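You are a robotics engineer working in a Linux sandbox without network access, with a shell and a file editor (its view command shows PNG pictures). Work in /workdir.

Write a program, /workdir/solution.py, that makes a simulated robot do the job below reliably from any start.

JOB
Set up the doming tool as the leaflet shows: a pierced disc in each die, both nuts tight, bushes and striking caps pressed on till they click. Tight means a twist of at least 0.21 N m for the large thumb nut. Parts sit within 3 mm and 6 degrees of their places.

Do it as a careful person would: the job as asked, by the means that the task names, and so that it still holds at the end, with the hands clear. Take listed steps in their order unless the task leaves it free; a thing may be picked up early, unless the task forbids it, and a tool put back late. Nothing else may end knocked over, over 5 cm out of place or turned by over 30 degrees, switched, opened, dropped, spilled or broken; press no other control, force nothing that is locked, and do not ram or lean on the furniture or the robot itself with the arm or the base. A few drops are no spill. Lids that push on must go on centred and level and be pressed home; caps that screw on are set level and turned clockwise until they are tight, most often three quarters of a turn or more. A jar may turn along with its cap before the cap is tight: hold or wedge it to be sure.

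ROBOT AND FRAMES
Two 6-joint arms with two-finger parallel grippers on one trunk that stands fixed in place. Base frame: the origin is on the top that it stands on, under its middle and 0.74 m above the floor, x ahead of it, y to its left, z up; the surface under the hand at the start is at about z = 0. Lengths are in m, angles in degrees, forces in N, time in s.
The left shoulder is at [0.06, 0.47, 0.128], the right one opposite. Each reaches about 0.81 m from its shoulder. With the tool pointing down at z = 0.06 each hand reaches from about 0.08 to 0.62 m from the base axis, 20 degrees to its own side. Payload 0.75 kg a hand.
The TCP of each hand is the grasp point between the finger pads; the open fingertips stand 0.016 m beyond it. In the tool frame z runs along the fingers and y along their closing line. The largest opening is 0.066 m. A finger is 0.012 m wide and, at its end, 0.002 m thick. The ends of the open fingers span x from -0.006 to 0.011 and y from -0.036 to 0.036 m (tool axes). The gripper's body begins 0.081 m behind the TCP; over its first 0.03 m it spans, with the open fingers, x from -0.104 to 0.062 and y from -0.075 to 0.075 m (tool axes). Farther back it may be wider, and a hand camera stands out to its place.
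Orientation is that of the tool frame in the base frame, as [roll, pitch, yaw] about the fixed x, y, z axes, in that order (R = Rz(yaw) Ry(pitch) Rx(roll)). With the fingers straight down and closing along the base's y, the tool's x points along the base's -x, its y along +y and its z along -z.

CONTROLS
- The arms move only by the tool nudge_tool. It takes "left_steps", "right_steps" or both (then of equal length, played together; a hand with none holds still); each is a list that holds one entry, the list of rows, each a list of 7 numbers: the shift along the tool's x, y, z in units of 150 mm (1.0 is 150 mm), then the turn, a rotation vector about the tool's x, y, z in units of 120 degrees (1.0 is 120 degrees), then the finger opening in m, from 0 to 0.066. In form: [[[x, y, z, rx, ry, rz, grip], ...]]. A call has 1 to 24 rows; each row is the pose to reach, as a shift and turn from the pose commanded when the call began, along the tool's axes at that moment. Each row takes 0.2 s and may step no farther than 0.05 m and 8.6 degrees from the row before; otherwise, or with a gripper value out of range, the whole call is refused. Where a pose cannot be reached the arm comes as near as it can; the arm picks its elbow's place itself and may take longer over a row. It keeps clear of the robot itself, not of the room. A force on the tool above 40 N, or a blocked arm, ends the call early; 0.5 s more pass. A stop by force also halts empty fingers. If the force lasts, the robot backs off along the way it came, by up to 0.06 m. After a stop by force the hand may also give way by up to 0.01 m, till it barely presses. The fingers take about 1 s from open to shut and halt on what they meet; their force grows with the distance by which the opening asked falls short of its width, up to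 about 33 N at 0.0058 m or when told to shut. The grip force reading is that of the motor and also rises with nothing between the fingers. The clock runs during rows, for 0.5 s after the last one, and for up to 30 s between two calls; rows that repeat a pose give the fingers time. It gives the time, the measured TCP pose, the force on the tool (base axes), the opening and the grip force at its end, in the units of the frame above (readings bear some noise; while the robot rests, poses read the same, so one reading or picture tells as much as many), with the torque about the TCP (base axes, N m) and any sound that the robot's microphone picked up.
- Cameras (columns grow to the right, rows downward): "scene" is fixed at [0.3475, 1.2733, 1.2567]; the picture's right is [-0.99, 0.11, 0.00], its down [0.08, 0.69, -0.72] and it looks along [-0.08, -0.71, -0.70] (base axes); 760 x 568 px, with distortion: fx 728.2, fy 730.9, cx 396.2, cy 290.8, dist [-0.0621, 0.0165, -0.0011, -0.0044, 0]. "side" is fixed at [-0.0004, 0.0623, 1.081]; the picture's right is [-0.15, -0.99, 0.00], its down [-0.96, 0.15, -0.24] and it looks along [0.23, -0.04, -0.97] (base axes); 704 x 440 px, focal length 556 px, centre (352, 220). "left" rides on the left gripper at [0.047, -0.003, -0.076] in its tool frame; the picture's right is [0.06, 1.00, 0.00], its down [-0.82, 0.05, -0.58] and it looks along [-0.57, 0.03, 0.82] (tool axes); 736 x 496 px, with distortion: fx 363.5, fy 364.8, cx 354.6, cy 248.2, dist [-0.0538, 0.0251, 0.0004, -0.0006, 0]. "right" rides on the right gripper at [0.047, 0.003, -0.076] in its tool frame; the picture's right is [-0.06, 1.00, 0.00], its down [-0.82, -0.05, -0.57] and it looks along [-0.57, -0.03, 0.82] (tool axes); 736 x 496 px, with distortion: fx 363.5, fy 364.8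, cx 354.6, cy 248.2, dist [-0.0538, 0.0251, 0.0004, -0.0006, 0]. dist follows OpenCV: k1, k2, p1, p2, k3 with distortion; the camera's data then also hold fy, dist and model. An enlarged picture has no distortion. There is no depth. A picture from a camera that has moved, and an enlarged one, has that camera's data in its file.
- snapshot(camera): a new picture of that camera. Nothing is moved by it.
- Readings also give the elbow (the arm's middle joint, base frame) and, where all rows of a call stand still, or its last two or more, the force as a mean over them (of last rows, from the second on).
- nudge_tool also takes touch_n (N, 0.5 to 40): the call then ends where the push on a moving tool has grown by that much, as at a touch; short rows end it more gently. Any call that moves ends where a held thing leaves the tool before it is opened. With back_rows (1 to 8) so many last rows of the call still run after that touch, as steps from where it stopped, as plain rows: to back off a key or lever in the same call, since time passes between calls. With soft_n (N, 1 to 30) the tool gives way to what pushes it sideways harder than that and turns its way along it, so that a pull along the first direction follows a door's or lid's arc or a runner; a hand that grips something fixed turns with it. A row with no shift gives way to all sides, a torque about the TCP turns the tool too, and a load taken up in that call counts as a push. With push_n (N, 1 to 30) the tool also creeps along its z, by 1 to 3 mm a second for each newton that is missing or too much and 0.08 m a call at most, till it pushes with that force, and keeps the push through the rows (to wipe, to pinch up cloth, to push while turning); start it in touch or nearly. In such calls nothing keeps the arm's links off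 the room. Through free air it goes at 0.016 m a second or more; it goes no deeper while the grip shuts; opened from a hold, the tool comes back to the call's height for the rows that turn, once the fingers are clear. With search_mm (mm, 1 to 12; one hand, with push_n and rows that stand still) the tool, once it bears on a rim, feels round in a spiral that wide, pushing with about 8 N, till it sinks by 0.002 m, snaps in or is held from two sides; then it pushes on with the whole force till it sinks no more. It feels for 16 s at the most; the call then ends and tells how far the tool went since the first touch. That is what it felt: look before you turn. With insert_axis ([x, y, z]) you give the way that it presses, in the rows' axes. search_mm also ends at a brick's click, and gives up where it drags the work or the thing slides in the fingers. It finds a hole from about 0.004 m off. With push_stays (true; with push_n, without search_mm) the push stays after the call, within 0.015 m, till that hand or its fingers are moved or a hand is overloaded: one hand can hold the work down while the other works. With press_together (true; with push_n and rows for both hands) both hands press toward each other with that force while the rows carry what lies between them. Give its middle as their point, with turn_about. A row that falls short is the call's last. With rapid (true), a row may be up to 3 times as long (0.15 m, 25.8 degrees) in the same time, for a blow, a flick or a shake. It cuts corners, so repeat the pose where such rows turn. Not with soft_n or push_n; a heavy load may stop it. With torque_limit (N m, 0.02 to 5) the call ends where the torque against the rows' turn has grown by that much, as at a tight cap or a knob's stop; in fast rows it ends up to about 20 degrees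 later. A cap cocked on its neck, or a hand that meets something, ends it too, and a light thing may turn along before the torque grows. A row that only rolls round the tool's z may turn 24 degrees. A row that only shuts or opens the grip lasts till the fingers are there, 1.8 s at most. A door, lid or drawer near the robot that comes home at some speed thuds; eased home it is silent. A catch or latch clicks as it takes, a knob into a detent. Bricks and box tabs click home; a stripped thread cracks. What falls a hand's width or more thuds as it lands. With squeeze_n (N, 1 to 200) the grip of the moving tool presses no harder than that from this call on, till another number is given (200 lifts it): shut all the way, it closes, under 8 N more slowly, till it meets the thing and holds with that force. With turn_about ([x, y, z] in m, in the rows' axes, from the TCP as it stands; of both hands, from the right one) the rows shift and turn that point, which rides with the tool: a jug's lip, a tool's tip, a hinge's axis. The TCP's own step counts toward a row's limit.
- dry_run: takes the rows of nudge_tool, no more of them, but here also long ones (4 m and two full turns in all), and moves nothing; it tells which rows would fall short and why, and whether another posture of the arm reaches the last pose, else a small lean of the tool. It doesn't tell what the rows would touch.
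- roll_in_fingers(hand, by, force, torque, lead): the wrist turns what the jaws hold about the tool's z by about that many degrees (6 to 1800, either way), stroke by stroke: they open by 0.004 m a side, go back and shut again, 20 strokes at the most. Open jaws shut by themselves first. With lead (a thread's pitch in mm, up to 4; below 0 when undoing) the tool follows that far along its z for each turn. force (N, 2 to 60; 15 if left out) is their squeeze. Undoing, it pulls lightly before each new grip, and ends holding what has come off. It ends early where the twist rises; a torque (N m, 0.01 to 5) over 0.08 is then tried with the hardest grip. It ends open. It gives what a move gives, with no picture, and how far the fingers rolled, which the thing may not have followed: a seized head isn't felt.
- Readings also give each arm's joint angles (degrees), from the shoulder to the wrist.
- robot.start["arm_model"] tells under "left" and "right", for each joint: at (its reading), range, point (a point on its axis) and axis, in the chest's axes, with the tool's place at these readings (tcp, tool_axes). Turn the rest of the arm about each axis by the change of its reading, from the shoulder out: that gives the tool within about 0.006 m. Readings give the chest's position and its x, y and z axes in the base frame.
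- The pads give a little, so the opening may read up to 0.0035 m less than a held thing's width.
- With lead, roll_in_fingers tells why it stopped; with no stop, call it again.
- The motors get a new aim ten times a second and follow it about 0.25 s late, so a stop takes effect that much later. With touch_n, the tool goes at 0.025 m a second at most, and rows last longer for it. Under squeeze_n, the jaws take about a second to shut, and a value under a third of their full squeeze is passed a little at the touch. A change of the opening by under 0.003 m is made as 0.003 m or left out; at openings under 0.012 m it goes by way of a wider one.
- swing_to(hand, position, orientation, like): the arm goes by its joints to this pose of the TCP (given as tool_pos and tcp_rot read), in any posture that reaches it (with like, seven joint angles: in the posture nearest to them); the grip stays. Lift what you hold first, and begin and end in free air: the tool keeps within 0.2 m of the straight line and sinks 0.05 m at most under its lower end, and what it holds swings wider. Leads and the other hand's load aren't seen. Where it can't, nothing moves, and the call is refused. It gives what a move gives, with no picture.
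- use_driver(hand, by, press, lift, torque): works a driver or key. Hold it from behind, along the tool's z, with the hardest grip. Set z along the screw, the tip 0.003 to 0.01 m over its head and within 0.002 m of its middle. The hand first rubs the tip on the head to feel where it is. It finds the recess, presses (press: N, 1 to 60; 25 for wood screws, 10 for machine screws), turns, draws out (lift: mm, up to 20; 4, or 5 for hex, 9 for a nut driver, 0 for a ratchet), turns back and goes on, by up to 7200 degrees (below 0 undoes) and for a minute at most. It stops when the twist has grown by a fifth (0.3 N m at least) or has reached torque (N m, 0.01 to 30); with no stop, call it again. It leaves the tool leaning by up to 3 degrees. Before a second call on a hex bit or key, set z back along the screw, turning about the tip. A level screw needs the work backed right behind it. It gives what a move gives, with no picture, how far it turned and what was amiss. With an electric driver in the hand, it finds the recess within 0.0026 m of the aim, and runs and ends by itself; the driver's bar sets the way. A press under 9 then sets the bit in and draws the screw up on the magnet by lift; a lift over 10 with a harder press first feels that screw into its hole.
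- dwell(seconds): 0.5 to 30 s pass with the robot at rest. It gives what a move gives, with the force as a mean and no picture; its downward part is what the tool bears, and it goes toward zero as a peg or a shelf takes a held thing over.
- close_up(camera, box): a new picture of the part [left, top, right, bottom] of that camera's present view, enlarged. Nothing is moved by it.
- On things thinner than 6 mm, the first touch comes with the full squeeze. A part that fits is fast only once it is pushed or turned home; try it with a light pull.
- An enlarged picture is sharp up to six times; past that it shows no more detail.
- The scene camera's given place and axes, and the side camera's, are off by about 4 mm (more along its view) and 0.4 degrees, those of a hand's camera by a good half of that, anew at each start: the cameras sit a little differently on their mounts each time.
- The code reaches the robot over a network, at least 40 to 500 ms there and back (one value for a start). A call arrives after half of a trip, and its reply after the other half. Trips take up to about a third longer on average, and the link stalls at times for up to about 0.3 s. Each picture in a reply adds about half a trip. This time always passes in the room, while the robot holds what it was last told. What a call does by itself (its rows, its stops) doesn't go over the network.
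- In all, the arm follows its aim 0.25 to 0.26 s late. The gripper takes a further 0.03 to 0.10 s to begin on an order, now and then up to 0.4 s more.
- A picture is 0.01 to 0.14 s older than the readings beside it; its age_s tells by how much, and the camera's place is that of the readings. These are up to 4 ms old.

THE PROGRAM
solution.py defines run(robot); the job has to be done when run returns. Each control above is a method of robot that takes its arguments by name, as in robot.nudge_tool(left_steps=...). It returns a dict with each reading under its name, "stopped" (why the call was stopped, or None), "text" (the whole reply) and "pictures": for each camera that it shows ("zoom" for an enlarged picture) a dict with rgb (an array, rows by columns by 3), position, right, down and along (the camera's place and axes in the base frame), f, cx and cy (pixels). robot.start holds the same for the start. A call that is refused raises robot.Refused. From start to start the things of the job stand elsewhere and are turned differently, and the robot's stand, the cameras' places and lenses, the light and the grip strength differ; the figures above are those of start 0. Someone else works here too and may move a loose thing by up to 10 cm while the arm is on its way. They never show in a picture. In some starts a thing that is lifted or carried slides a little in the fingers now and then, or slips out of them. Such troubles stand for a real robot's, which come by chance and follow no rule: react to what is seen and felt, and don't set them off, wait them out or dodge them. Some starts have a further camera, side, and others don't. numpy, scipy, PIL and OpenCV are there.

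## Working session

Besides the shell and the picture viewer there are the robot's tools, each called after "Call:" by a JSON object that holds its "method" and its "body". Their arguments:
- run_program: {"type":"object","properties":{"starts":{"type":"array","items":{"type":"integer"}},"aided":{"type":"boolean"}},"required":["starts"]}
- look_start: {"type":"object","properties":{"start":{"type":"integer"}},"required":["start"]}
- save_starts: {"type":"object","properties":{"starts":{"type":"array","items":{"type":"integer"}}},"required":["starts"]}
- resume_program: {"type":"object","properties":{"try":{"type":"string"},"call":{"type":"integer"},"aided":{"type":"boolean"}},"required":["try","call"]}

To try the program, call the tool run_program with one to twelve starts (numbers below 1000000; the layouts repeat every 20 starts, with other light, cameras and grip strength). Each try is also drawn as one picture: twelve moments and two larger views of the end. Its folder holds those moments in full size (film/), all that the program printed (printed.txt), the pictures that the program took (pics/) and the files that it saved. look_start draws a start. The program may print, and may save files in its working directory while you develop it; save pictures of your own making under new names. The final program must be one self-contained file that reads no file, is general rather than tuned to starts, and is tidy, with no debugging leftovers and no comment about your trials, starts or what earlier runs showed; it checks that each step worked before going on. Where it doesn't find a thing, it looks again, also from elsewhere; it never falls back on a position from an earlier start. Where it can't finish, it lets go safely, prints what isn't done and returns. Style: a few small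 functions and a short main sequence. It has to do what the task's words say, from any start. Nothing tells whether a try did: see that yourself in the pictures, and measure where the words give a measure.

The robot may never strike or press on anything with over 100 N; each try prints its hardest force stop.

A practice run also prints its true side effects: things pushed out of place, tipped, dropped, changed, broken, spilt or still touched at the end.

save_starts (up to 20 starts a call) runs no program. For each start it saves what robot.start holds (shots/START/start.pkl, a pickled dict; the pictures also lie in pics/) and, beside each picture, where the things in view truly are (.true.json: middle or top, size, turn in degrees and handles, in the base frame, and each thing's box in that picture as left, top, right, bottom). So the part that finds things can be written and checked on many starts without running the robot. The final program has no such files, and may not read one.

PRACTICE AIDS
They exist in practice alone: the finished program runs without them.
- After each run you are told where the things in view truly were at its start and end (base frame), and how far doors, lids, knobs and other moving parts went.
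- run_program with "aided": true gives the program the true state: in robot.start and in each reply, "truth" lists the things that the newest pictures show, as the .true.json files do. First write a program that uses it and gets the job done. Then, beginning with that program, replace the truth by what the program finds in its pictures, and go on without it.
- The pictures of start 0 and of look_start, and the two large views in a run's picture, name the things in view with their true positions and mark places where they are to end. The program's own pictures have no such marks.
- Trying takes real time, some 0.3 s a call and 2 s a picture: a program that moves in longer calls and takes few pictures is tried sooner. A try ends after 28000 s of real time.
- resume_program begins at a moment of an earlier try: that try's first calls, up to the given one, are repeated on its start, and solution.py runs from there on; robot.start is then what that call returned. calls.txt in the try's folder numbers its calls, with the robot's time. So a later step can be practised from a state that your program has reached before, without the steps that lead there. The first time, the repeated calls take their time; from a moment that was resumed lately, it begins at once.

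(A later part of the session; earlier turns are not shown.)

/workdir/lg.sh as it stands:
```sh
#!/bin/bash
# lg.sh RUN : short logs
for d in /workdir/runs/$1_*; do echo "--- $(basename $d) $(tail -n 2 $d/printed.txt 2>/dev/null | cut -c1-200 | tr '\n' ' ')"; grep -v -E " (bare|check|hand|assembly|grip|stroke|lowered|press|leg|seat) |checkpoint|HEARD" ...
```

Call:
{"method": "run_program", "body": {"starts": [84,87,92,97], "aided": true}}

```text
start 84: the program ran to its end; ended at 3195 s after 1500 calls; force stops 0; side effects: none; picture: runs/048_start84/film.png
truly, at the start (base frame, m): die bolster middle [0.282, -0.135, 0.046], turned -166.0 degrees; guide plate middle [0.345, -0.505, 0.026], turned 0.0 degrees; cup die middle [0.434, 0.207, 0.024], turned 88.0 degrees; pierced disc middle [0.349, 0.204, 0.024], turned -93.0 degrees; post sleeve middle [0.356, 0.043, 0.03], turned -161.0 degrees; thick washer middle [0.285, 0.218, 0.021], turned -93.0 degrees; doming punch middle [0.44, -0.242, 0.018], turned -1.0 degrees; cup die middle [0.422, 0.073, 0.024], turned -93.0 degrees; pierced disc middle [0.345, 0.129, 0.024], turned -93.0 degrees; post sleeve middle [0.22, 0.115, 0.03], turned -104.0 degrees; thick washer middle [0.278, 0.103, 0.021], turned -93.0 degrees; doming punch middle [0.408, -0.385, 0.044], turned 175.0 degrees; large thumb nut middle [0.271, 0.171, 0.017], turned 80.0 degrees; guide bush middle [0.327, -0.314, 0.02], turned -144.0 degrees; striking cap middle [0.26, -0.335, 0.019], turned -90.0 degrees; large thumb nut middle [0.224, 0.041, 0.017], turned -23.0 degrees
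truly, at the end (base frame, m): die bolster middle [0.282, -0.135, 0.046], turned -166.0 degrees; guide plate middle [0.345, -0.505, 0.026], turned 0.0 degrees; cup die middle [0.316, -0.126, 0.033], turned 132.0 degrees; pierced disc middle [0.349, 0.204, 0.024], turned -93.0 degrees; post sleeve middle [0.356, 0.043, 0.03], turned -161.0 degrees; thick washer middle [0.285, 0.218, 0.021], turned -93.0 degrees; doming punch middle [0.44, -0.242, 0.018], turned -1.0 degrees; cup die middle [0.077, 0.001, 0.015], turned -2.0 degrees; pierced disc middle [0.345, 0.129, 0.024], turned -93.0 degrees; post sleeve middle [0.22, 0.115, 0.03], turned -104.0 degrees; thick washer middle [0.278, 0.103, 0.021], turned -93.0 degrees; doming punch middle [0.408, -0.385, 0.044], turned 175.0 degrees; large thumb nut middle [0.271, 0.171, 0.017], turned 80.0 degrees; guide bush middle [0.327, -0.314, 0.02], turned -144.0 degrees; striking cap middle [0.26, -0.335, 0.019], turned -90.0 degrees; large thumb nut middle [0.224, 0.041, 0.017], turned -23.0 degrees

start 87: the program ran to its end; ended at 2228 s after 1181 calls; force stops 1, the hardest at 43 N; side effects: none; picture: runs/048_start87/film.png
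truly, at the start (base frame, m): die bolster middle [0.288, -0.039, 0.046], turned -91.0 degrees; guide plate middle [0.345, -0.405, 0.026], turned 0.0 degrees; cup die middle [0.423, 0.322, 0.024], turned -141.0 degrees; pierced disc middle [0.35, 0.305, 0.024], turned -90.0 degrees; post sleeve middle [0.224, 0.223, 0.03], turned -153.0 degrees; thick washer middle [0.285, 0.315, 0.021], turned -90.0 degrees; doming punch middle [0.425, -0.134, 0.018], turned 3.0 degrees; cup die middle [0.435, 0.143, 0.024], turned 56.0 degrees; pierced disc middle [0.35, 0.23, 0.024], turned -90.0 degrees; post sleeve middle [0.298, 0.099, 0.02], turned -36.0 degrees; thick washer middle [0.285, 0.2, 0.021], turned -90.0 degrees; doming punch middle [0.433, -0.32, 0.044], turned -90.0 degrees; large thumb nut middle [0.243, 0.275, 0.017], turned -90.0 degrees; guide bush middle [0.348, -0.217, 0.02], turned 77.0 degrees; striking cap middle [0.263, -0.205, 0.019], turned 167.0 degrees; large thumb nut middle [0.228, 0.327, 0.017], turned 58.0 degrees
truly, at the end (base frame, m): die bolster middle [0.288, -0.039, 0.046], turned -91.0 degrees; guide plate middle [0.287, -0.039, 0.065], turned 89.0 degrees; cup die middle [0.287, -0.076, 0.033], turned -172.0 degrees; pierced disc middle [0.288, -0.003, 0.046], turned -120.0 degrees; post sleeve middle [0.29, 0.058, 0.039], turned -154.0 degrees; thick washer middle [0.29, 0.059, 0.072], turned -118.0 degrees; doming punch middle [0.286, -0.075, 0.082], turned -21.0 degrees; cup die middle [0.289, -0.003, 0.033], turned 46.0 degrees; pierced disc middle [0.287, -0.076, 0.046], turned -107.0 degrees; post sleeve middle [0.286, -0.137, 0.039], turned 53.0 degrees; thick washer middle [0.285, -0.137, 0.072], turned 77.0 degrees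; doming punch middle [0.288, -0.003, 0.082], turned -91.0 degrees; large thumb nut middle [0.285, -0.137, 0.081], turned -144.0 degrees; guide bush middle [0.286, -0.075, 0.071], turned 58.0 degrees; striking cap middle [0.286, -0.075, 0.118], turned 166.0 degrees; large thumb nut middle [0.29, 0.059, 0.081], turned -71.0 degrees

start 92: the program ran to its end; ended at 3587 s after 1661 calls; force stops 0; side effects: none; picture: runs/048_start92/film.png
truly, at the start (base frame, m): die bolster middle [0.233, -0.096, 0.046], turned -89.0 degrees; guide plate middle [0.299, -0.468, 0.026], turned 2.0 degrees; cup die middle [0.381, 0.207, 0.024], turned 75.0 degrees; pierced disc middle [0.3, 0.255, 0.024], turned -90.0 degrees; post sleeve middle [0.199, 0.04, 0.021], turned 12.0 degrees; thick washer middle [0.235, 0.265, 0.021], turned -90.0 degrees; doming punch middle [0.381, -0.295, 0.044], turned -88.0 degrees; cup die middle [0.38, 0.128, 0.024], turned -90.0 degrees; pierced disc middle [0.3, 0.18, 0.024], turned -90.0 degrees; post sleeve middle [0.326, 0.111, 0.03], turned -176.0 degrees; thick washer middle [0.235, 0.15, 0.021], turned -90.0 degrees; doming punch middle [0.384, -0.38, 0.044], turned -88.0 degrees; large thumb nut middle [0.296, 0.06, 0.009], turned -83.0 degrees; guide bush middle [0.303, -0.275, 0.02], turned 101.0 degrees; striking cap middle [0.194, -0.319, 0.019], turned 3.0 degrees; large thumb nut middle [0.181, 0.199, 0.017], turned 157.0 degrees
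truly, at the end (base frame, m): die bolster middle [0.233, -0.096, 0.046], turned -89.0 degrees; guide plate middle [0.299, -0.468, 0.026], turned 2.0 degrees; cup die middle [0.068, 0.04, 0.015], turned 167.0 degrees; pierced disc middle [0.3, 0.255, 0.024], turned -90.0 degrees; post sleeve middle [0.199, 0.04, 0.021], turned 12.0 degrees; thick washer middle [0.235, 0.265, 0.021], turned -90.0 degrees; doming punch middle [0.381, -0.295, 0.044], turned -88.0 degrees; cup die middle [0.232, -0.059, 0.033], turned -77.0 degrees; pierced disc middle [0.3, 0.18, 0.024], turned -90.0 degrees; post sleeve middle [0.326, 0.111, 0.03], turned -176.0 degrees; thick washer middle [0.235, 0.15, 0.021], turned -90.0 degrees; doming punch middle [0.384, -0.38, 0.044], turned -88.0 degrees; large thumb nut middle [0.296, 0.06, 0.009], turned -83.0 degrees; guide bush middle [0.303, -0.275, 0.02], turned 101.0 degrees; striking cap middle [0.194, -0.319, 0.019], turned 3.0 degrees; large thumb nut middle [0.181, 0.199, 0.017], turned 157.0 degrees

start 97: the program ran to its end; ended at 3306 s after 1536 calls; force stops 0; side effects: none; picture: runs/048_start97/film.png
truly, at the start (base frame, m): die bolster middle [0.332, -0.084, 0.046], turned 177.0 degrees; guide plate middle [0.336, -0.516, 0.026], turned 5.0 degrees; cup die middle [0.43, 0.182, 0.024], turned -90.0 degrees; pierced disc middle [0.35, 0.205, 0.024], turned -90.0 degrees; post sleeve middle [0.243, 0.16, 0.03], turned 64.0 degrees; thick washer middle [0.285, 0.215, 0.021], turned -90.0 degrees; doming punch middle [0.409, -0.285, 0.035], turned 1.0 degrees; cup die middle [0.43, 0.078, 0.024], turned -90.0 degrees; pierced disc middle [0.35, 0.13, 0.024], turned -90.0 degrees; post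 sleeve middle [0.351, 0.053, 0.03], turned 175.0 degrees; thick washer middle [0.285, 0.1, 0.021], turned -90.0 degrees; doming punch middle [0.417, -0.425, 0.044], turned -85.0 degrees; large thumb nut middle [0.231, 0.232, 0.017], turned 72.0 degrees; guide bush middle [0.323, -0.347, 0.02], turned -85.0 degrees; striking cap middle [0.252, -0.308, 0.016], turned -75.0 degrees; large thumb nut middle [0.231, 0.012, 0.012], turned 77.0 degrees
truly, at the end (base frame, m): die bolster middle [0.332, -0.084, 0.046], turned 177.0 degrees; guide plate middle [0.336, -0.516, 0.026], turned 5.0 degrees; cup die middle [0.078, -0.082, 0.015], turned -10.0 degrees; pierced disc middle [0.35, 0.205, 0.024], turned -90.0 degrees; post sleeve middle [0.243, 0.16, 0.03], turned 64.0 degrees; thick washer middle [0.285, 0.215, 0.021], turned -90.0 degrees; doming punch middle [0.409, -0.285, 0.035], turned 1.0 degrees; cup die middle [0.296, -0.082, 0.033], turned -63.0 degrees; pierced disc middle [0.35, 0.13, 0.024], turned -90.0 degrees; post sleeve middle [0.351, 0.053, 0.03], turned 175.0 degrees; thick washer middle [0.285, 0.1, 0.021], turned -90.0 degrees; doming punch middle [0.417, -0.425, 0.044], turned -85.0 degrees; large thumb nut middle [0.231, 0.232, 0.017], turned 72.0 degrees; guide bush middle [0.323, -0.347, 0.02], turned -85.0 degrees; striking cap middle [0.252, -0.308, 0.016], turned -75.0 degrees; large thumb nut middle [0.231, 0.012, 0.012], turned 77.0 degrees
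```

```bash
cd /workdir && ls && cat build.py && wc -l src/*.py && grep -n "note(" src/*.py
```

```text
__pycache__
build.py
core.py
core0.py
dev
devlib.py
fitbase.py
inhand.py
kin.py
lg.sh
m.py
m2.py
mv.py
old
ortho.py
pics
rp.py
runs
seg.sh
sheet.py
shots
solution.py
src
start0
sub.py
t0.py
t1.py
t10.py
t11.py
t12.py
t13.py
t14.py
t15.py
t16.py
t17.py
t18.py
t2.py
t20.pkl
t20.py
t21.py
t22.py
t23.py
t24.py
t25.py
t26.py
t3.py
t4.py
t5.py
t6.py
t7.py
t8.py
t9.py
tp.py
tq.py
truth.py
v
x1.py
x2.py
xlib.py
import sys,glob
parts=[open(f).read().rstrip('\n') for f in sorted(glob.glob('/workdir/src/*.py'))]
text='\n\n\n'.join(parts)+'\n'
open('/workdir/core.py','w').write(text)
for h in sys.argv[1:]:
    if h!='final': text+='\n\n'+open('/workdir/dev/common.py').read()+'\n'+open(f'/workdir/dev/{h}.py').read()
if sys.argv[1:]: open('/workdir/solution.py','w').write(text)
   61 src/10_geometry.py
  181 src/20_arm.py
  198 src/30_shapes.py
  177 src/40_vision.py
  144 src/50_calibrate.py
  214 src/60_find.py
  174 src/70_bench.py
  122 src/75_plan.py
  195 src/80_handle.py
  109 src/85_fasten.py
  129 src/90_main.py
 1704 total
src/70_bench.py:135:        note("assembly", self.arm, self.assembly[0], seen, share)
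src/70_bench.py:160:        note("found", self.arm, None)
src/80_handle.py:12:    note("check", bench.arm, part, seen.frame, seen.score)
src/80_handle.py:37:    note("grip", arm, part)
src/80_handle.py:60:    note("hand", bench.arm, part, seen.frame, rivals)
src/80_handle.py:115:        note("lower", arm, None, place, foot)
src/80_handle.py:120:    note("lowered", arm, None, place, foot)
src/80_handle.py:169:    note("bare", bench.arm, None, None, bare / count)
src/80_handle.py:180:    note("seat", bench.arm, Thing(step.kind, frames[0]), seen.frame, seen.score)
src/80_handle.py:194:    note("seat", bench.arm, Thing(step.kind, seat), seen.frame, seen.score)
src/85_fasten.py:27:    note("check", bench.arm, nut, seen.frame, seen.score)
src/85_fasten.py:49:    note("stroke", arm, nut, None, twists)
src/85_fasten.py:97:        note("press", arm, None, part.frame[:3, 3] + top, PRESS_TIPS)
src/90_main.py:34:    note("leg", leg.arm, leg, seat)
```

```bash
cd /workdir && ./lg.sh 048 200 | tail -120
```

```text
 1496 3230s r  found MISSING ['die']
 1512 3263s l  found MISSING ['die']
 1528 3296s r  found MISSING ['die']
die: no part was found that the fingers can take
 1552 3346s r  found MISSING ['die']
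 1567 3381s l  found MISSING ['die']
 1580 3405s l  found MISSING ['die']
 1596 3440s r  found MISSING ['die']
 1611 3476s l  found MISSING ['die']
 1627 3512s r  found MISSING ['die']
 1643 3544s l  found MISSING ['die']
 1659 3576s r  found MISSING ['die']
die: no part was found that the fingers can take
GAVE UP gave up on a die
snaps 0 lowerings 1 stagings 0 slid 0
--- 048_start97 
   34   60s l  found
DROP 68 die
die: dev drop
   94  180s r  found MISSING ['die']
  107  203s r  found MISSING ['die']
  123  238s l  found MISSING ['die']
  139  273s r  found MISSING ['die']
  154  303s l  found MISSING ['die']
  170  337s r  found MISSING ['die']
  186  369s l  found MISSING ['die']
  204  416s r  found MISSING ['die']
die: no part was found that the fingers can take
  227  470s r  found MISSING ['die']
  240  505s r  found MISSING ['die']
  256  549s l  found MISSING ['die']
  272  581s r  found MISSING ['die']
  287  613s l  found MISSING ['die']
  303  650s r  found MISSING ['die']
  319  683s l  found MISSING ['die']
  337  731s r  found MISSING ['die']
die: no part was found that the fingers can take
  360  777s r  found MISSING ['die']
  373  808s r  found MISSING ['die']
  389  846s l  found MISSING ['die']
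  405  877s r  found MISSING ['die']
  420  908s l  found MISSING ['die']
  436  942s r  found MISSING ['die']
  452  974s l  found MISSING ['die']
  470 1017s r  found MISSING ['die']
die: no part was found that the fingers can take
  493 1064s r  found MISSING ['die']
  506 1088s r  found MISSING ['die']
  522 1124s l  found MISSING ['die']
  538 1157s r  found MISSING ['die']
  553 1187s l  found MISSING ['die']
  569 1221s r  found MISSING ['die']
  585 1253s l  found MISSING ['die']
  603 1298s r  found MISSING ['die']
die: no part was found that the fingers can take
  626 1344s r  found MISSING ['die']
  639 1372s r  found MISSING ['die']
  655 1409s l  found MISSING ['die']
  671 1440s r  found MISSING ['die']
  686 1470s l  found MISSING ['die']
  702 1504s r  found MISSING ['die']
  718 1536s l  found MISSING ['die']
  736 1580s r  found MISSING ['die']
die: no part was found that the fingers can take
  759 1626s r  found MISSING ['die']
  772 1650s r  found MISSING ['die']
  788 1686s l  found MISSING ['die']
  804 1719s r  found MISSING ['die']
  819 1749s l  found MISSING ['die']
  835 1783s r  found MISSING ['die']
  851 1815s l  found MISSING ['die']
  869 1860s r  found MISSING ['die']
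die: no part was found that the fingers can take
  892 1907s r  found MISSING ['die']
  905 1935s r  found MISSING ['die']
  921 1972s l  found MISSING ['die']
  937 2004s r  found MISSING ['die']
  952 2035s l  found MISSING ['die']
  968 2068s r  found MISSING ['die']
  984 2100s l  found MISSING ['die']
 1002 2147s r  found MISSING ['die']
die: no part was found that the fingers can take
 1025 2198s r  found MISSING ['die']
 1038 2222s r  found MISSING ['die']
 1054 2268s l  found MISSING ['die']
 1070 2300s r  found MISSING ['die']
 1085 2332s l  found MISSING ['die']
 1101 2365s r  found MISSING ['die']
 1117 2398s l  found MISSING ['die']
 1135 2446s r  found MISSING ['die']
die: no part was found that the fingers can take
 1158 2498s r  found MISSING ['die']
 1171 2533s r  found MISSING ['die']
 1187 2567s l  found MISSING ['die']
 1203 2598s r  found MISSING ['die']
 1218 2628s l  found MISSING ['die']
 1234 2662s r  found MISSING ['die']
 1250 2693s l  found MISSING ['die']
 1268 2737s r  found MISSING ['die']
die: no part was found that the fingers can take
 1291 2783s r  found MISSING ['die']
 1304 2807s r  found MISSING ['die']
 1320 2844s l  found MISSING ['die']
 1336 2876s r  found MISSING ['die']
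 1351 2907s l  found MISSING ['die']
 1367 2941s r  found MISSING ['die']
 1383 2972s l  found MISSING ['die']
 1401 3016s r  found MISSING ['die']
die: no part was found that the fingers can take
 1424 3062s r  found MISSING ['die']
 1437 3090s r  found MISSING ['die']
 1453 3127s l  found MISSING ['die']
 1469 3158s r  found MISSING ['die']
 1484 3189s l  found MISSING ['die']
 1500 3221s r  found MISSING ['die']
 1516 3252s l  found MISSING ['die']
 1534 3297s r  found MISSING ['die']
die: no part was found that the fingers can take
GAVE UP gave up on a die
snaps 0 lowerings 1 stagings 0 slid 0
```

```bash
cd /workdir && cat src/10_geometry.py src/20_arm.py src/30_shapes.py
```

```text
from collections import namedtuple
from contextlib import suppress
from copy import copy
from functools import cached_property
from itertools import product

import cv2
import numpy as np
from numpy.linalg import inv, norm
from scipy.ndimage import gaussian_filter, maximum_filter
from scipy.spatial.transform import Rotation

MM = 0.001
DEG = np.pi / 180
X, Y, Z = np.eye(3)
ORIGIN = np.zeros(3)
LEVEL = np.eye(3)


# ---------------------------------------------------------------- geometry

def unit(v):
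    return v / np.maximum(norm(v, axis=-1, keepdims=True), 1e-12)


def turn(vector):
    """Rotation matrix of a rotation vector (or of an array of them)."""
    return Rotation.from_rotvec(vector).as_matrix()


def turn_vector(rotation):
    return Rotation.from_matrix(rotation).as_rotvec()


def pose(rotation=LEVEL, position=ORIGIN):
    result = np.eye(4)
    result[:3, :3], result[:3, 3] = rotation, position
    return result


def apply(frame, points):
    return points @ frame[:3, :3].T + frame[:3, 3]


def shifted(frame, offset):
    return pose(position=offset) @ frame


def nudged(frame, twist):
    """The frame shifted by twist[:3] and turned about its own origin by twist[3:]."""
    return pose(turn(twist[3:]) @ frame[:3, :3], frame[:3, 3] + twist[:3])


def tilt(frame):
    """The angle between a frame's z axis and the vertical."""
    return np.arccos(min(1, abs(frame[2, 2])))


def hand_axes(heading, pitch=0.0):
    """Fingers down, hand camera looking toward `heading`, tips swung that way by `pitch`."""
    return turn(heading * Z) @ turn((np.pi - pitch) * Y)
# ---------------------------------------------------------------- arms

UPPER_ARM, FOREARM, HAND_LENGTH = np.array([0.05955, 0, 0.3]), 0.3, 0.2
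JOINT_LOW = np.array([-170, -100, 27, -150, 15, -166]) * DEG
JOINT_HIGH = np.array([170, 66, 172, 150, 120, 166]) * DEG
STIFFNESS = np.array([43, 252, 249, 10.4, 37, 10.4])
SLACK = np.array([0.31, 0.12, 0.46, 0.13, 0.12, 0.3]) * DEG
STRETCHED = 55 * DEG
WIDE_OPEN = 0.066


class Setback(Exception):
    """A step went wrong in a way that calls for a new look and a new try."""


class Arm:
    """One arm. Poses are true ones: `offset` holds what the joints truly have beyond their readings."""

    def __init__(self, robot, side):
        self.robot, self.side, self.sign = robot, side, 1 if side == "left" else -1
        self.shoulder = np.add(robot.start["arm_model"][side]["point"][1], robot.start["chest position"])
        self.offset = np.zeros(6)
        self.grip, self.load, self.heard = WIDE_OPEN, 0, ""
        self.take(robot.start)
        self.forget_aim()
        self.given_mount = inv(self.forward(self.joints)) @ camera_pose(robot.start["pictures"][side])
        self.mount = self.given_mount

    def frames(self, q):
        """Axis and place of each joint, and the tool's pose."""
        rotation, place, axes, places = LEVEL, self.shoulder, [], []
        links = ORIGIN, UPPER_ARM, FOREARM * X, ORIGIN, ORIGIN, HAND_LENGTH * X
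        turns = turn(np.array([Z, Y, Y, X, Y, X]) * (q - [0, 0, np.pi / 2, 0, 0, 0])[:, None])
        for axis, step, link in zip((Z, Y, Y, X, Y, X), turns, links):
            axes.append(rotation @ axis)
            places.append(place)
            rotation = rotation @ step
            place = place + rotation @ link
        return np.array(axes), np.array(places), pose(rotation @ [Z, Y, -X], place)

    def forward(self, q):
        return self.frames(q)[2]

    def inverse(self, tool):
        """Joint angles for a tool pose, elbow up; the arm is stretched out where it can't reach."""
        wrist = tool[:3, 3] - HAND_LENGTH * tool[:3, 2] - self.shoulder
        upper, span = norm(UPPER_ARM), norm(wrist)
        corner = np.arccos(np.clip((span ** 2 - upper ** 2 - FOREARM ** 2) / (2 * upper * FOREARM), -1, 1))
        rise = np.arcsin(wrist[2] / span) + np.arctan2(FOREARM * np.sin(corner), upper + FOREARM * np.cos(corner))
        bend, azimuth = np.arctan2(UPPER_ARM[0], UPPER_ARM[2]), np.arctan2(wrist[1], wrist[0])
        w = (turn(azimuth * Z) @ turn((corner - rise) * Y)).T @ tool[:3, :3] @ [-Z, Y, X]
        return np.array([azimuth, np.pi / 2 - rise - bend, corner + bend, np.arctan2(w[1, 0], -w[2, 0]),
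                         np.arccos(np.clip(w[0, 0], -1, 1)), np.arctan2(w[0, 1], w[0, 2])])

    def margin(self, tool):
        """How far the joints are from the ends of their useful range at this pose."""
        q = self.inverse(tool)
        return min((q - JOINT_LOW).min(), (JOINT_HIGH - q).min())

    def sag(self, q, push=ORIGIN):
        """How far the aim must lead the joints to bear the arm's weight and load, and to give this push."""
        axes, places, tool = self.frames(q)
        torque, push = np.zeros(6), push + self.load * Z
        for joints, point, force in ((2, places[2], 5.2 * Z), (3, places[3], 4.0 * Z),
                                     (6, apply(tool, np.array([0, 0, -0.13])), 4.5 * Z), (6, tool[:3, 3], push)):
            torque[:joints] += (axes * np.cross(point - places, force)).sum(1)[:joints]
        return torque / STIFFNESS

    def take(self, reply):
        axes = Rotation.from_euler("xyz", reply[self.side + "_tcp_rot"], degrees=True).as_matrix()
        self.joints = self.inverse(pose(axes, reply[self.side + "_tool_pos"]))
        self.opening, self.stopped = reply[self.side + "_opening"], reply.get("stopped") or ""
        self.force, self.torque = np.array(reply[self.side + "_ft_force"]), np.array(reply[self.side + "_torque"])
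        self.heard += str(reply.get("heard", ""))

    def forget_aim(self):
        """Guess the motors' aim anew, after the robot has moved it by itself."""
        self.aim = self.joints + self.sag(self.joints)

    @property
    def tool(self):
        return self.forward(self.joints + self.offset)

    def path(self, start, goal, step):
        """Joint readings along a straight line, with the wrist turning the way its joints allow."""
        q0, q1 = self.inverse(start), self.inverse(goal)
        swing = max(abs(q1 - q0)[3:].max(), norm(turn_vector(goal[:3, :3] @ start[:3, :3].T)))
        count = int(max(norm(goal[:3, 3] - start[:3, 3]) / step, swing / (7 * DEG))) + 1
        return [self.inverse(pose(self.forward(q0 + t * (q1 - q0))[:3, :3], (1 - t) * start[:3, 3] + t * goal[:3, 3]))
                - self.offset for t in np.arange(1, count + 1) / count]

    def slack(self, q):
        """How far the aim must lead each joint to overcome its friction."""
        return SLACK + abs(self.sag(q)) * [0, 0.49, 0, 0, 0, 0]

    def move(self, *goals, step=0.04, push=ORIGIN, free=True):
        """Go through these poses, leading each joint by its sag and friction."""
        aims, before, last, start = [], self.joints, self.joints, self.tool
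        lead = np.clip((self.aim - before - self.sag(before)) / self.slack(before), -1, 1)
        for goal in goals:
            for q in self.path(start, goal, step):
                moving = abs(q - last) > 0.04 * DEG
                lead, last = np.where(moving, np.sign(q - last), lead), np.where(moving, q, last)
                aims.append(q + self.sag(q, push) + lead * self.slack(q))
            start = goal
        self.send(aims + aims[-1:])
        if free:
            resting, slack = self.joints + self.sag(self.joints), self.slack(self.joints)
            slid = lead * (self.joints - before) > 0.15 * DEG
            self.aim += 0.6 * slid * (resting + lead * slack - self.aim)
            self.aim = np.clip(self.aim, resting - slack, resting + slack)

    def creep(self, place, point=ORIGIN, free=True):
        """Lower a point that rides with the tool to a place. The wrist, which has least friction, steers sideways."""
        q = self.inverse(shifted(self.tool, min(0, (place - apply(self.tool, point))[2]) * Z))
        axes, places, tool = self.frames(q)
        levers = np.cross(axes, apply(tool, point) - places)[3:5, :2]
        q[3:5] += np.linalg.solve(levers @ levers.T + 1e-4 * np.eye(2), levers @ (place - apply(tool, point))[:2])
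        self.move(self.forward(q), step=0.004, free=free)

    def settle(self, place, point=ORIGIN, tolerance=0.7 * MM):
        """Creep till the point is that near to the place; halfway at first, as the joints may slip too far."""
        for _ in range(5):
            error = apply(self.tool, point) - place
            if norm(error[:2]) < tolerance and error[2] < tolerance:
                break
            self.creep(place + (error[2] > 5 * MM) * min(error[2] / 2, 4 * MM) * Z, point)

    def look(self):
        reply = self.robot.snapshot(camera=self.side)
        self.heard += str(reply.get("heard", ""))
        return Picture(self, reply["pictures"][self.side])

    def send(self, aims, patience=6, **options):
        """Play joint aims as rows of nudge_tool. Stretched out, the arm's own friction can stop it: then go on."""
        rows = [self.aim]
        for aim in aims:
            change = inv(self.forward(rows[-1])) @ self.forward(aim)
            count = int(max(norm(change[:3, 3]) / 0.047, norm(turn_vector(change[:3, :3])) / (8.2 * DEG))) + 1
            rows += list(np.linspace(rows[-1], aim, count + 1)[1:])
        batch, back, before = rows[1:25], inv(self.forward(self.aim)), self.tool
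        steps = [back @ self.forward(aim) for aim in batch]
        steps = [np.r_[s[:3, 3] / 0.15, turn_vector(s[:3, :3]) / (120 * DEG), self.grip].tolist() for s in steps]
        try:
            self.play(steps, batch[-1], **options)
            rest = rows[25:]
        except Setback:
            patience -= 1 if norm((self.tool - before)[:3, 3]) > 3 * MM else 3
            if patience < 0 or "force" not in self.stopped or self.joints[2] > STRETCHED:
                raise
            rest = rows[norm(np.array(batch) - self.aim, axis=1).argmin() + 1:]
        if rest:
            self.send(rest, patience, **options)

    def play(self, steps, aim, **options):
        self.take(self.robot.nudge_tool(**{self.side + "_steps": [steps]}, **options))
        self.aim = aim.copy()
        if self.stopped:
            self.forget_aim()
            if "torque grew" not in self.stopped:
                raise Setback(self.stopped)

    def roll(self, angle, step=22 * DEG, **options):
        """Turn the last joint alone."""
        angles = np.linspace(0, angle, int(abs(angle) / step) + 2)[1:]
        steps = [[0, 0, 0, 0, 0, each / (120 * DEG), self.grip] for each in angles]
        self.play(steps, self.aim + angle * np.eye(6)[5], **options)

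    def bear_down(self, force):
        """Press straight down by this much more."""
        change = self.sag(self.joints, -force * Z) - self.sag(self.joints)
        self.send([self.aim + share * change for share in (0.4, 0.7, 1, 1)])

    def set_grip(self, opening, squeeze=200):
        self.grip = float(np.clip(opening, 0, WIDE_OPEN))
        self.send([self.aim], squeeze_n=squeeze)


def camera_pose(picture):
    axes = np.array([picture["right"], picture["down"], picture["along"]]).T
    return pose(turn(turn_vector(axes)), picture["position"])
# ---------------------------------------------------------------- shapes

class Shape:
    """Turned solids on upright axes, with an optional block and loose lines. Sizes are given in mm."""

    def __init__(self, *profiles, at=(0,), block=None, holes=(), lines=()):
        self.block = None if block is None else np.array([[-block[0] / 2, -block[1] / 2, 0],
                                                          [block[0] / 2, block[1] / 2, block[2]]]) * MM
        self.holes = np.array(holes) * MM
        edges, walls = [straight_edge(*np.array(line) * MM, ORIGIN) for line in lines], []
        for profile, x in zip(profiles, np.array(at) * MM):
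            corners = np.array(profile) * MM
            sides = np.roll(corners, -1, 0) - corners
            outward = unit(sides[:, ::-1] * [1, -1])
            walls += [(x, *corner, side[0], side[1] or 1e-5) for corner, side in zip(corners, sides)]
            edges += [round_edge(x, *corner, normal)
                      for corner, normal in zip(corners, unit(outward + np.roll(outward, 1, 0))) if corner[0]]
        if block:
            corners = self.block[1] * [[1, 1, 1], [-1, 1, 1], [-1, -1, 1], [1, -1, 1]]
            for a, b in zip(corners, np.roll(corners, 1, 0)):
                out = unit((a + b) * [1, 1, 0])
                edges += [straight_edge(a, b, out + Z), straight_edge(a * [1, 1, 0], b * [1, 1, 0], out - Z)]
            edges += [round_edge(x, r, self.block[1, 2], (-1, 1)) for x, r in self.holes]
        self.walls = np.reshape(walls, (-1, 5))
        self.edges = np.concatenate(edges, axis=1)
        low, high = self.edges[0].min(0), self.edges[0].max(0)
        self.height, self.radius = high[2], high[1]
        self.middle, self.extent = (low + high) / 2, norm(high - low) / 2
        if block:
            self.flesh = self.edges[0] * [0.9, 0.9, 0] + self.height * Z
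        elif profiles:
            core = (corners + corners.mean(0)) / 2
            self.flesh = np.vstack([round_edge(0, r, z, (0, 0))[0, ::3] for r, z in core])

    def outline(self, eye):
        """Points and directions of the edges and silhouettes that face an eye at this place."""
        edges = [self.edges]
        for x, r, z, _, rise in self.walls[(self.walls[:, 4] > 3 * MM) & (self.walls[:, 3] == 0)]:
            spread = np.arccos(min(1, r / np.hypot(eye[0] - x, eye[1])))
            for angle in np.arctan2(eye[1], eye[0] - x) + np.array([spread, -spread]):
                out = np.array([np.cos(angle), np.sin(angle), 0])
                edges.append(straight_edge(x * X + r * out + z * Z, x * X + r * out + (z + rise) * Z, out))
        points, tangents, normals = np.concatenate(edges, axis=1)
        seen = ~self.hides(eye, points + 0.15 * MM * normals)
        return points[seen], tangents[seen]

    def hides(self, eye, points):
        """Which of these points the solid hides from the eye."""
        ray = eye - points
        x, r, z, widen, rise = self.walls.T[:, :, None]
        dx, dy, dz = points[:, 0] - x, points[:, 1], points[:, 2] - z
        here, rate = r + widen / rise * dz, widen / rise * ray[:, 2]
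        a, b = ray[:, 0] ** 2 + ray[:, 1] ** 2 - rate ** 2, ray[:, 0] * dx + ray[:, 1] * dy - rate * here
        with np.errstate(all="ignore"):
            t = (np.sqrt(b * b - a * (dx * dx + dy * dy - here * here)) * [[[1]], [[-1]]] - b) / a
            covered = ((t > 0) & (t < 1) & (abs((dz + t * ray[:, 2]) / rise - 0.5) < 0.5)).any((0, 1))
            if self.block is not None:
                t = (self.block[:, None] - points) / ray
                ends = np.array([np.maximum(t.min(0).max(1), 0), np.minimum(t.max(0).min(1), 1)])
                inside, spots = ends[0] < ends[1], (points + ends[..., None] * ray)[..., :2]
                for x, r in self.holes:
                    inside &= norm(spots - [x, 0], axis=-1).max(0) > r
                covered |= inside
        return covered


def straight_edge(a, b, normal):
    count = int(np.clip(norm(b - a) / (2 * MM), 3, 50))
    points = a + (b - a) * (np.arange(count)[:, None] + 0.5) / count
    return np.array(np.broadcast_arrays(points, unit(b - a), unit(normal)))


def round_edge(x, r, z, normal):
    angle = np.linspace(0, 2 * np.pi, int(np.clip(np.pi * r / MM, 14, 64)), endpoint=False)
    out = np.c_[np.cos(angle), np.sin(angle), 0 * angle]
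    return np.array([x * X + r * out + z * Z, np.cross(Z, out), normal[0] * out + normal[1] * Z])


def tube(inner, outer, top, bottom=0):
    return [(inner, bottom), (outer, bottom), (outer, top), (inner, top)]


def disc_bars():
    """The ends of a disc's bars: six knots in a ring, each tied to the middle and to four points of the rim."""
    knots = np.array([(-0.5, 11.7), (10.4, 3.9), (11.1, -6.2), (-0.9, -12.4), (-9.6, -5), (-10.6, 5)])
    angles = np.array([138.5, 102.4, 78.2, 42.6, 15.4, 347.1, 322, 284.9, 261.8, 220, 195, 162.6]) * DEG
    rim = 19.4 * np.c_[np.cos(angles), np.sin(angles)]
    return np.array([(knot, end) for i, knot in enumerate(knots)
                     for end in (knots[i - 1], (0, 0), *np.roll(rim, -2 * i, 0)[:4])])


def bar_edges(bars):
    return [[(*(a + share * (b - a) + side * unit(b - a)[::-1] * [1, -1]), 0.45) for share in (0.15, 0.9)]
            for a, b in bars if b.any() for side in (0.5, -0.5)]


BARS = disc_bars()
RING = [(28.8, 17.2), (34.1, 17.2), (34.1, 23.5), (30.3, 23.5), (28.8, 21)]
POST = [(0, 17.2), (6, 17.2), (6, 67), (4, 67), (4, 90), (3, 91), (0, 91)]
SHAPES = {
    "left board": Shape(block=(250, 220, 9)),
    "right board": Shape(block=(250, 240, 9)),
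    "bolster": Shape(RING, RING, POST, POST, at=(36, -36, 98, -98), block=(239.5, 79.2, 17.2)),
    "plate": Shape(block=(228, 57.7, 10), holes=((36, 22.3), (-36, 22.3), (98, 6.3), (-98, 6.3))),
    "die": Shape([(0, 0), (27.9, 0), (27.9, 30), (23, 30), (21.1, 28.3), (18.6, 28.3), (0, 20)]),
    "disc": Shape(tube(19.2, 20.45, 0.9)),
    "sleeve": Shape(tube(6.3, 11.7, 41.6)),
    "washer": Shape([(4.4, 0.5), (11.6, 0.2), (11.6, 4), (5.4, 4), (4.4, 3)]),
    "nut": Shape([(5.2, 0), (7.8, 0), (7.8, 3.5), (14.5, 3.5), (14.5, 15), (4.4, 15), (4.4, 0.8)]),
    "bush": Shape([(18.5, 0), (21.8, 0), (21.8, 9.2), (26.4, 9.2), (26.4, 21.7), (20.4, 21.7), (18.5, 19.7)]),
    "punch": Shape([(0, 0), (18.05, 5), (18.05, 61.3), (8, 61.7), (8, 68.1), (6.4, 69.7), (0, 69.7)]),
    "cap": Shape([(0, 0), (19, 0), (19, 15.6), (0, 19)]),
    "holder": Shape(tube(18.4, 24.8, 22.6)),
    "disc stand": Shape(tube(0, 11, 14)),
    "washer stand": Shape(tube(0, 7, 10)),
    "sleeve peg": Shape(tube(0, 5, 15)),
    "nut peg": Shape(tube(0, 3, 8)),
}
LATTICE = Shape(tube(19.2, 20.45, 0.9), lines=bar_edges(BARS))
FINGER_EDGE = np.array([[15, 17, -17.2], [8.78, 0.14, 16.8], [-1.13, -0.16, 16], [-13, 3.25, -15]])
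FINGER_SHADOWS = (np.array([*FINGER_EDGE, [19.5, 29, -41], [0, 60, -45], [-40, 60, -45], [-28.5, 7.6, -55]]),
                  np.array([[32.5, 5, -52], [32.5, 70, -52], [5, 10, -60], [5, 70, -60]]))


def both_fingers(points, opening):
    """Points given for one finger in mm from its inner face, placed on both fingers at this opening."""
    one = points + [0, opening / MM / 2, 0]
    return one, one * [1, -1, 1]


class Thing:
    def __init__(self, kind, frame):
        self.kind, self.shape, self.frame = kind, SHAPES[kind], frame

    @property
    def middle(self):
        return apply(self.frame, self.shape.middle)

    @property
    def lowest(self):
        return apply(self.frame, self.shape.edges[0])[:, 2].min()

    @property
    def either_way_up(self):
        return [self.frame, self.frame @ pose(turn(np.pi * X), self.shape.height * Z)]

    @property
    def solid(self):
        """Bodies that enclose it: (frame at the middle, half length, half width, half height, corner radius)."""
        shape, bodies = self.shape, []
        if shape.block is not None:
            bodies.append((shape.block.mean(0), *(shape.block[1] - shape.block.mean(0)), 0))
        for x, r, z, widen, rise in shape.walls[(shape.walls[:, 4] > 0.5 * MM) & (shape.walls[:, 3] >= 0)]:
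            bodies.append(([x, 0, z + rise / 2], 0, 0, rise / 2, r + widen))
        return [(self.frame @ pose(position=middle), *sizes) for middle, *sizes in bodies]


class Group:
    """Several things seen as one rigid shape, in the frame of the first."""

    def __init__(self, things):
        self.members = [Thing(thing.kind, inv(things[0].frame) @ thing.frame) for thing in things]
        self.middle = things[0].shape.middle

    def outline(self, eye):
        edges = []
        for member in self.members:
            points, tangents = member.shape.outline(apply(inv(member.frame), eye))
            points = apply(member.frame, points)
            seen = ~hidden(eye, points, [other for other in self.members if other is not member])
            edges.append([points[seen], tangents[seen] @ member.frame[:3, :3].T])
        return np.concatenate(edges, axis=1)


def hidden(eye, points, things):
    """Which of these points the things hide from the eye."""
    rays, result = unit(points - eye), np.zeros(len(points), bool)
    for thing in things:
        toward = thing.middle - eye
        near = ~result & ((rays @ toward) ** 2 > toward @ toward - thing.shape.extent ** 2)
        if near.any():
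            back = inv(thing.frame)
            result[near] = thing.shape.hides(apply(back, eye), apply(back, points[near] - 2 * MM * rays[near]))
    return result


def distance(points, bodies):
    """Distance from each point to the nearest of these bodies; below zero inside one."""
    nearest = np.full(points.shape[:-1], np.inf)
    for frame, length, width, height, radius in bodies:
        local = abs((points - frame[:3, 3]) @ frame[:3, :3]) - [length, width, height]
        side = corner_distance(local[..., 0], local[..., 1]) - radius
        nearest = np.minimum(nearest, corner_distance(side, local[..., 2]))
    return nearest


def corner_distance(a, b):
    return np.hypot(np.maximum(a, 0), np.maximum(b, 0)) + np.minimum(np.maximum(a, b), 0)
```

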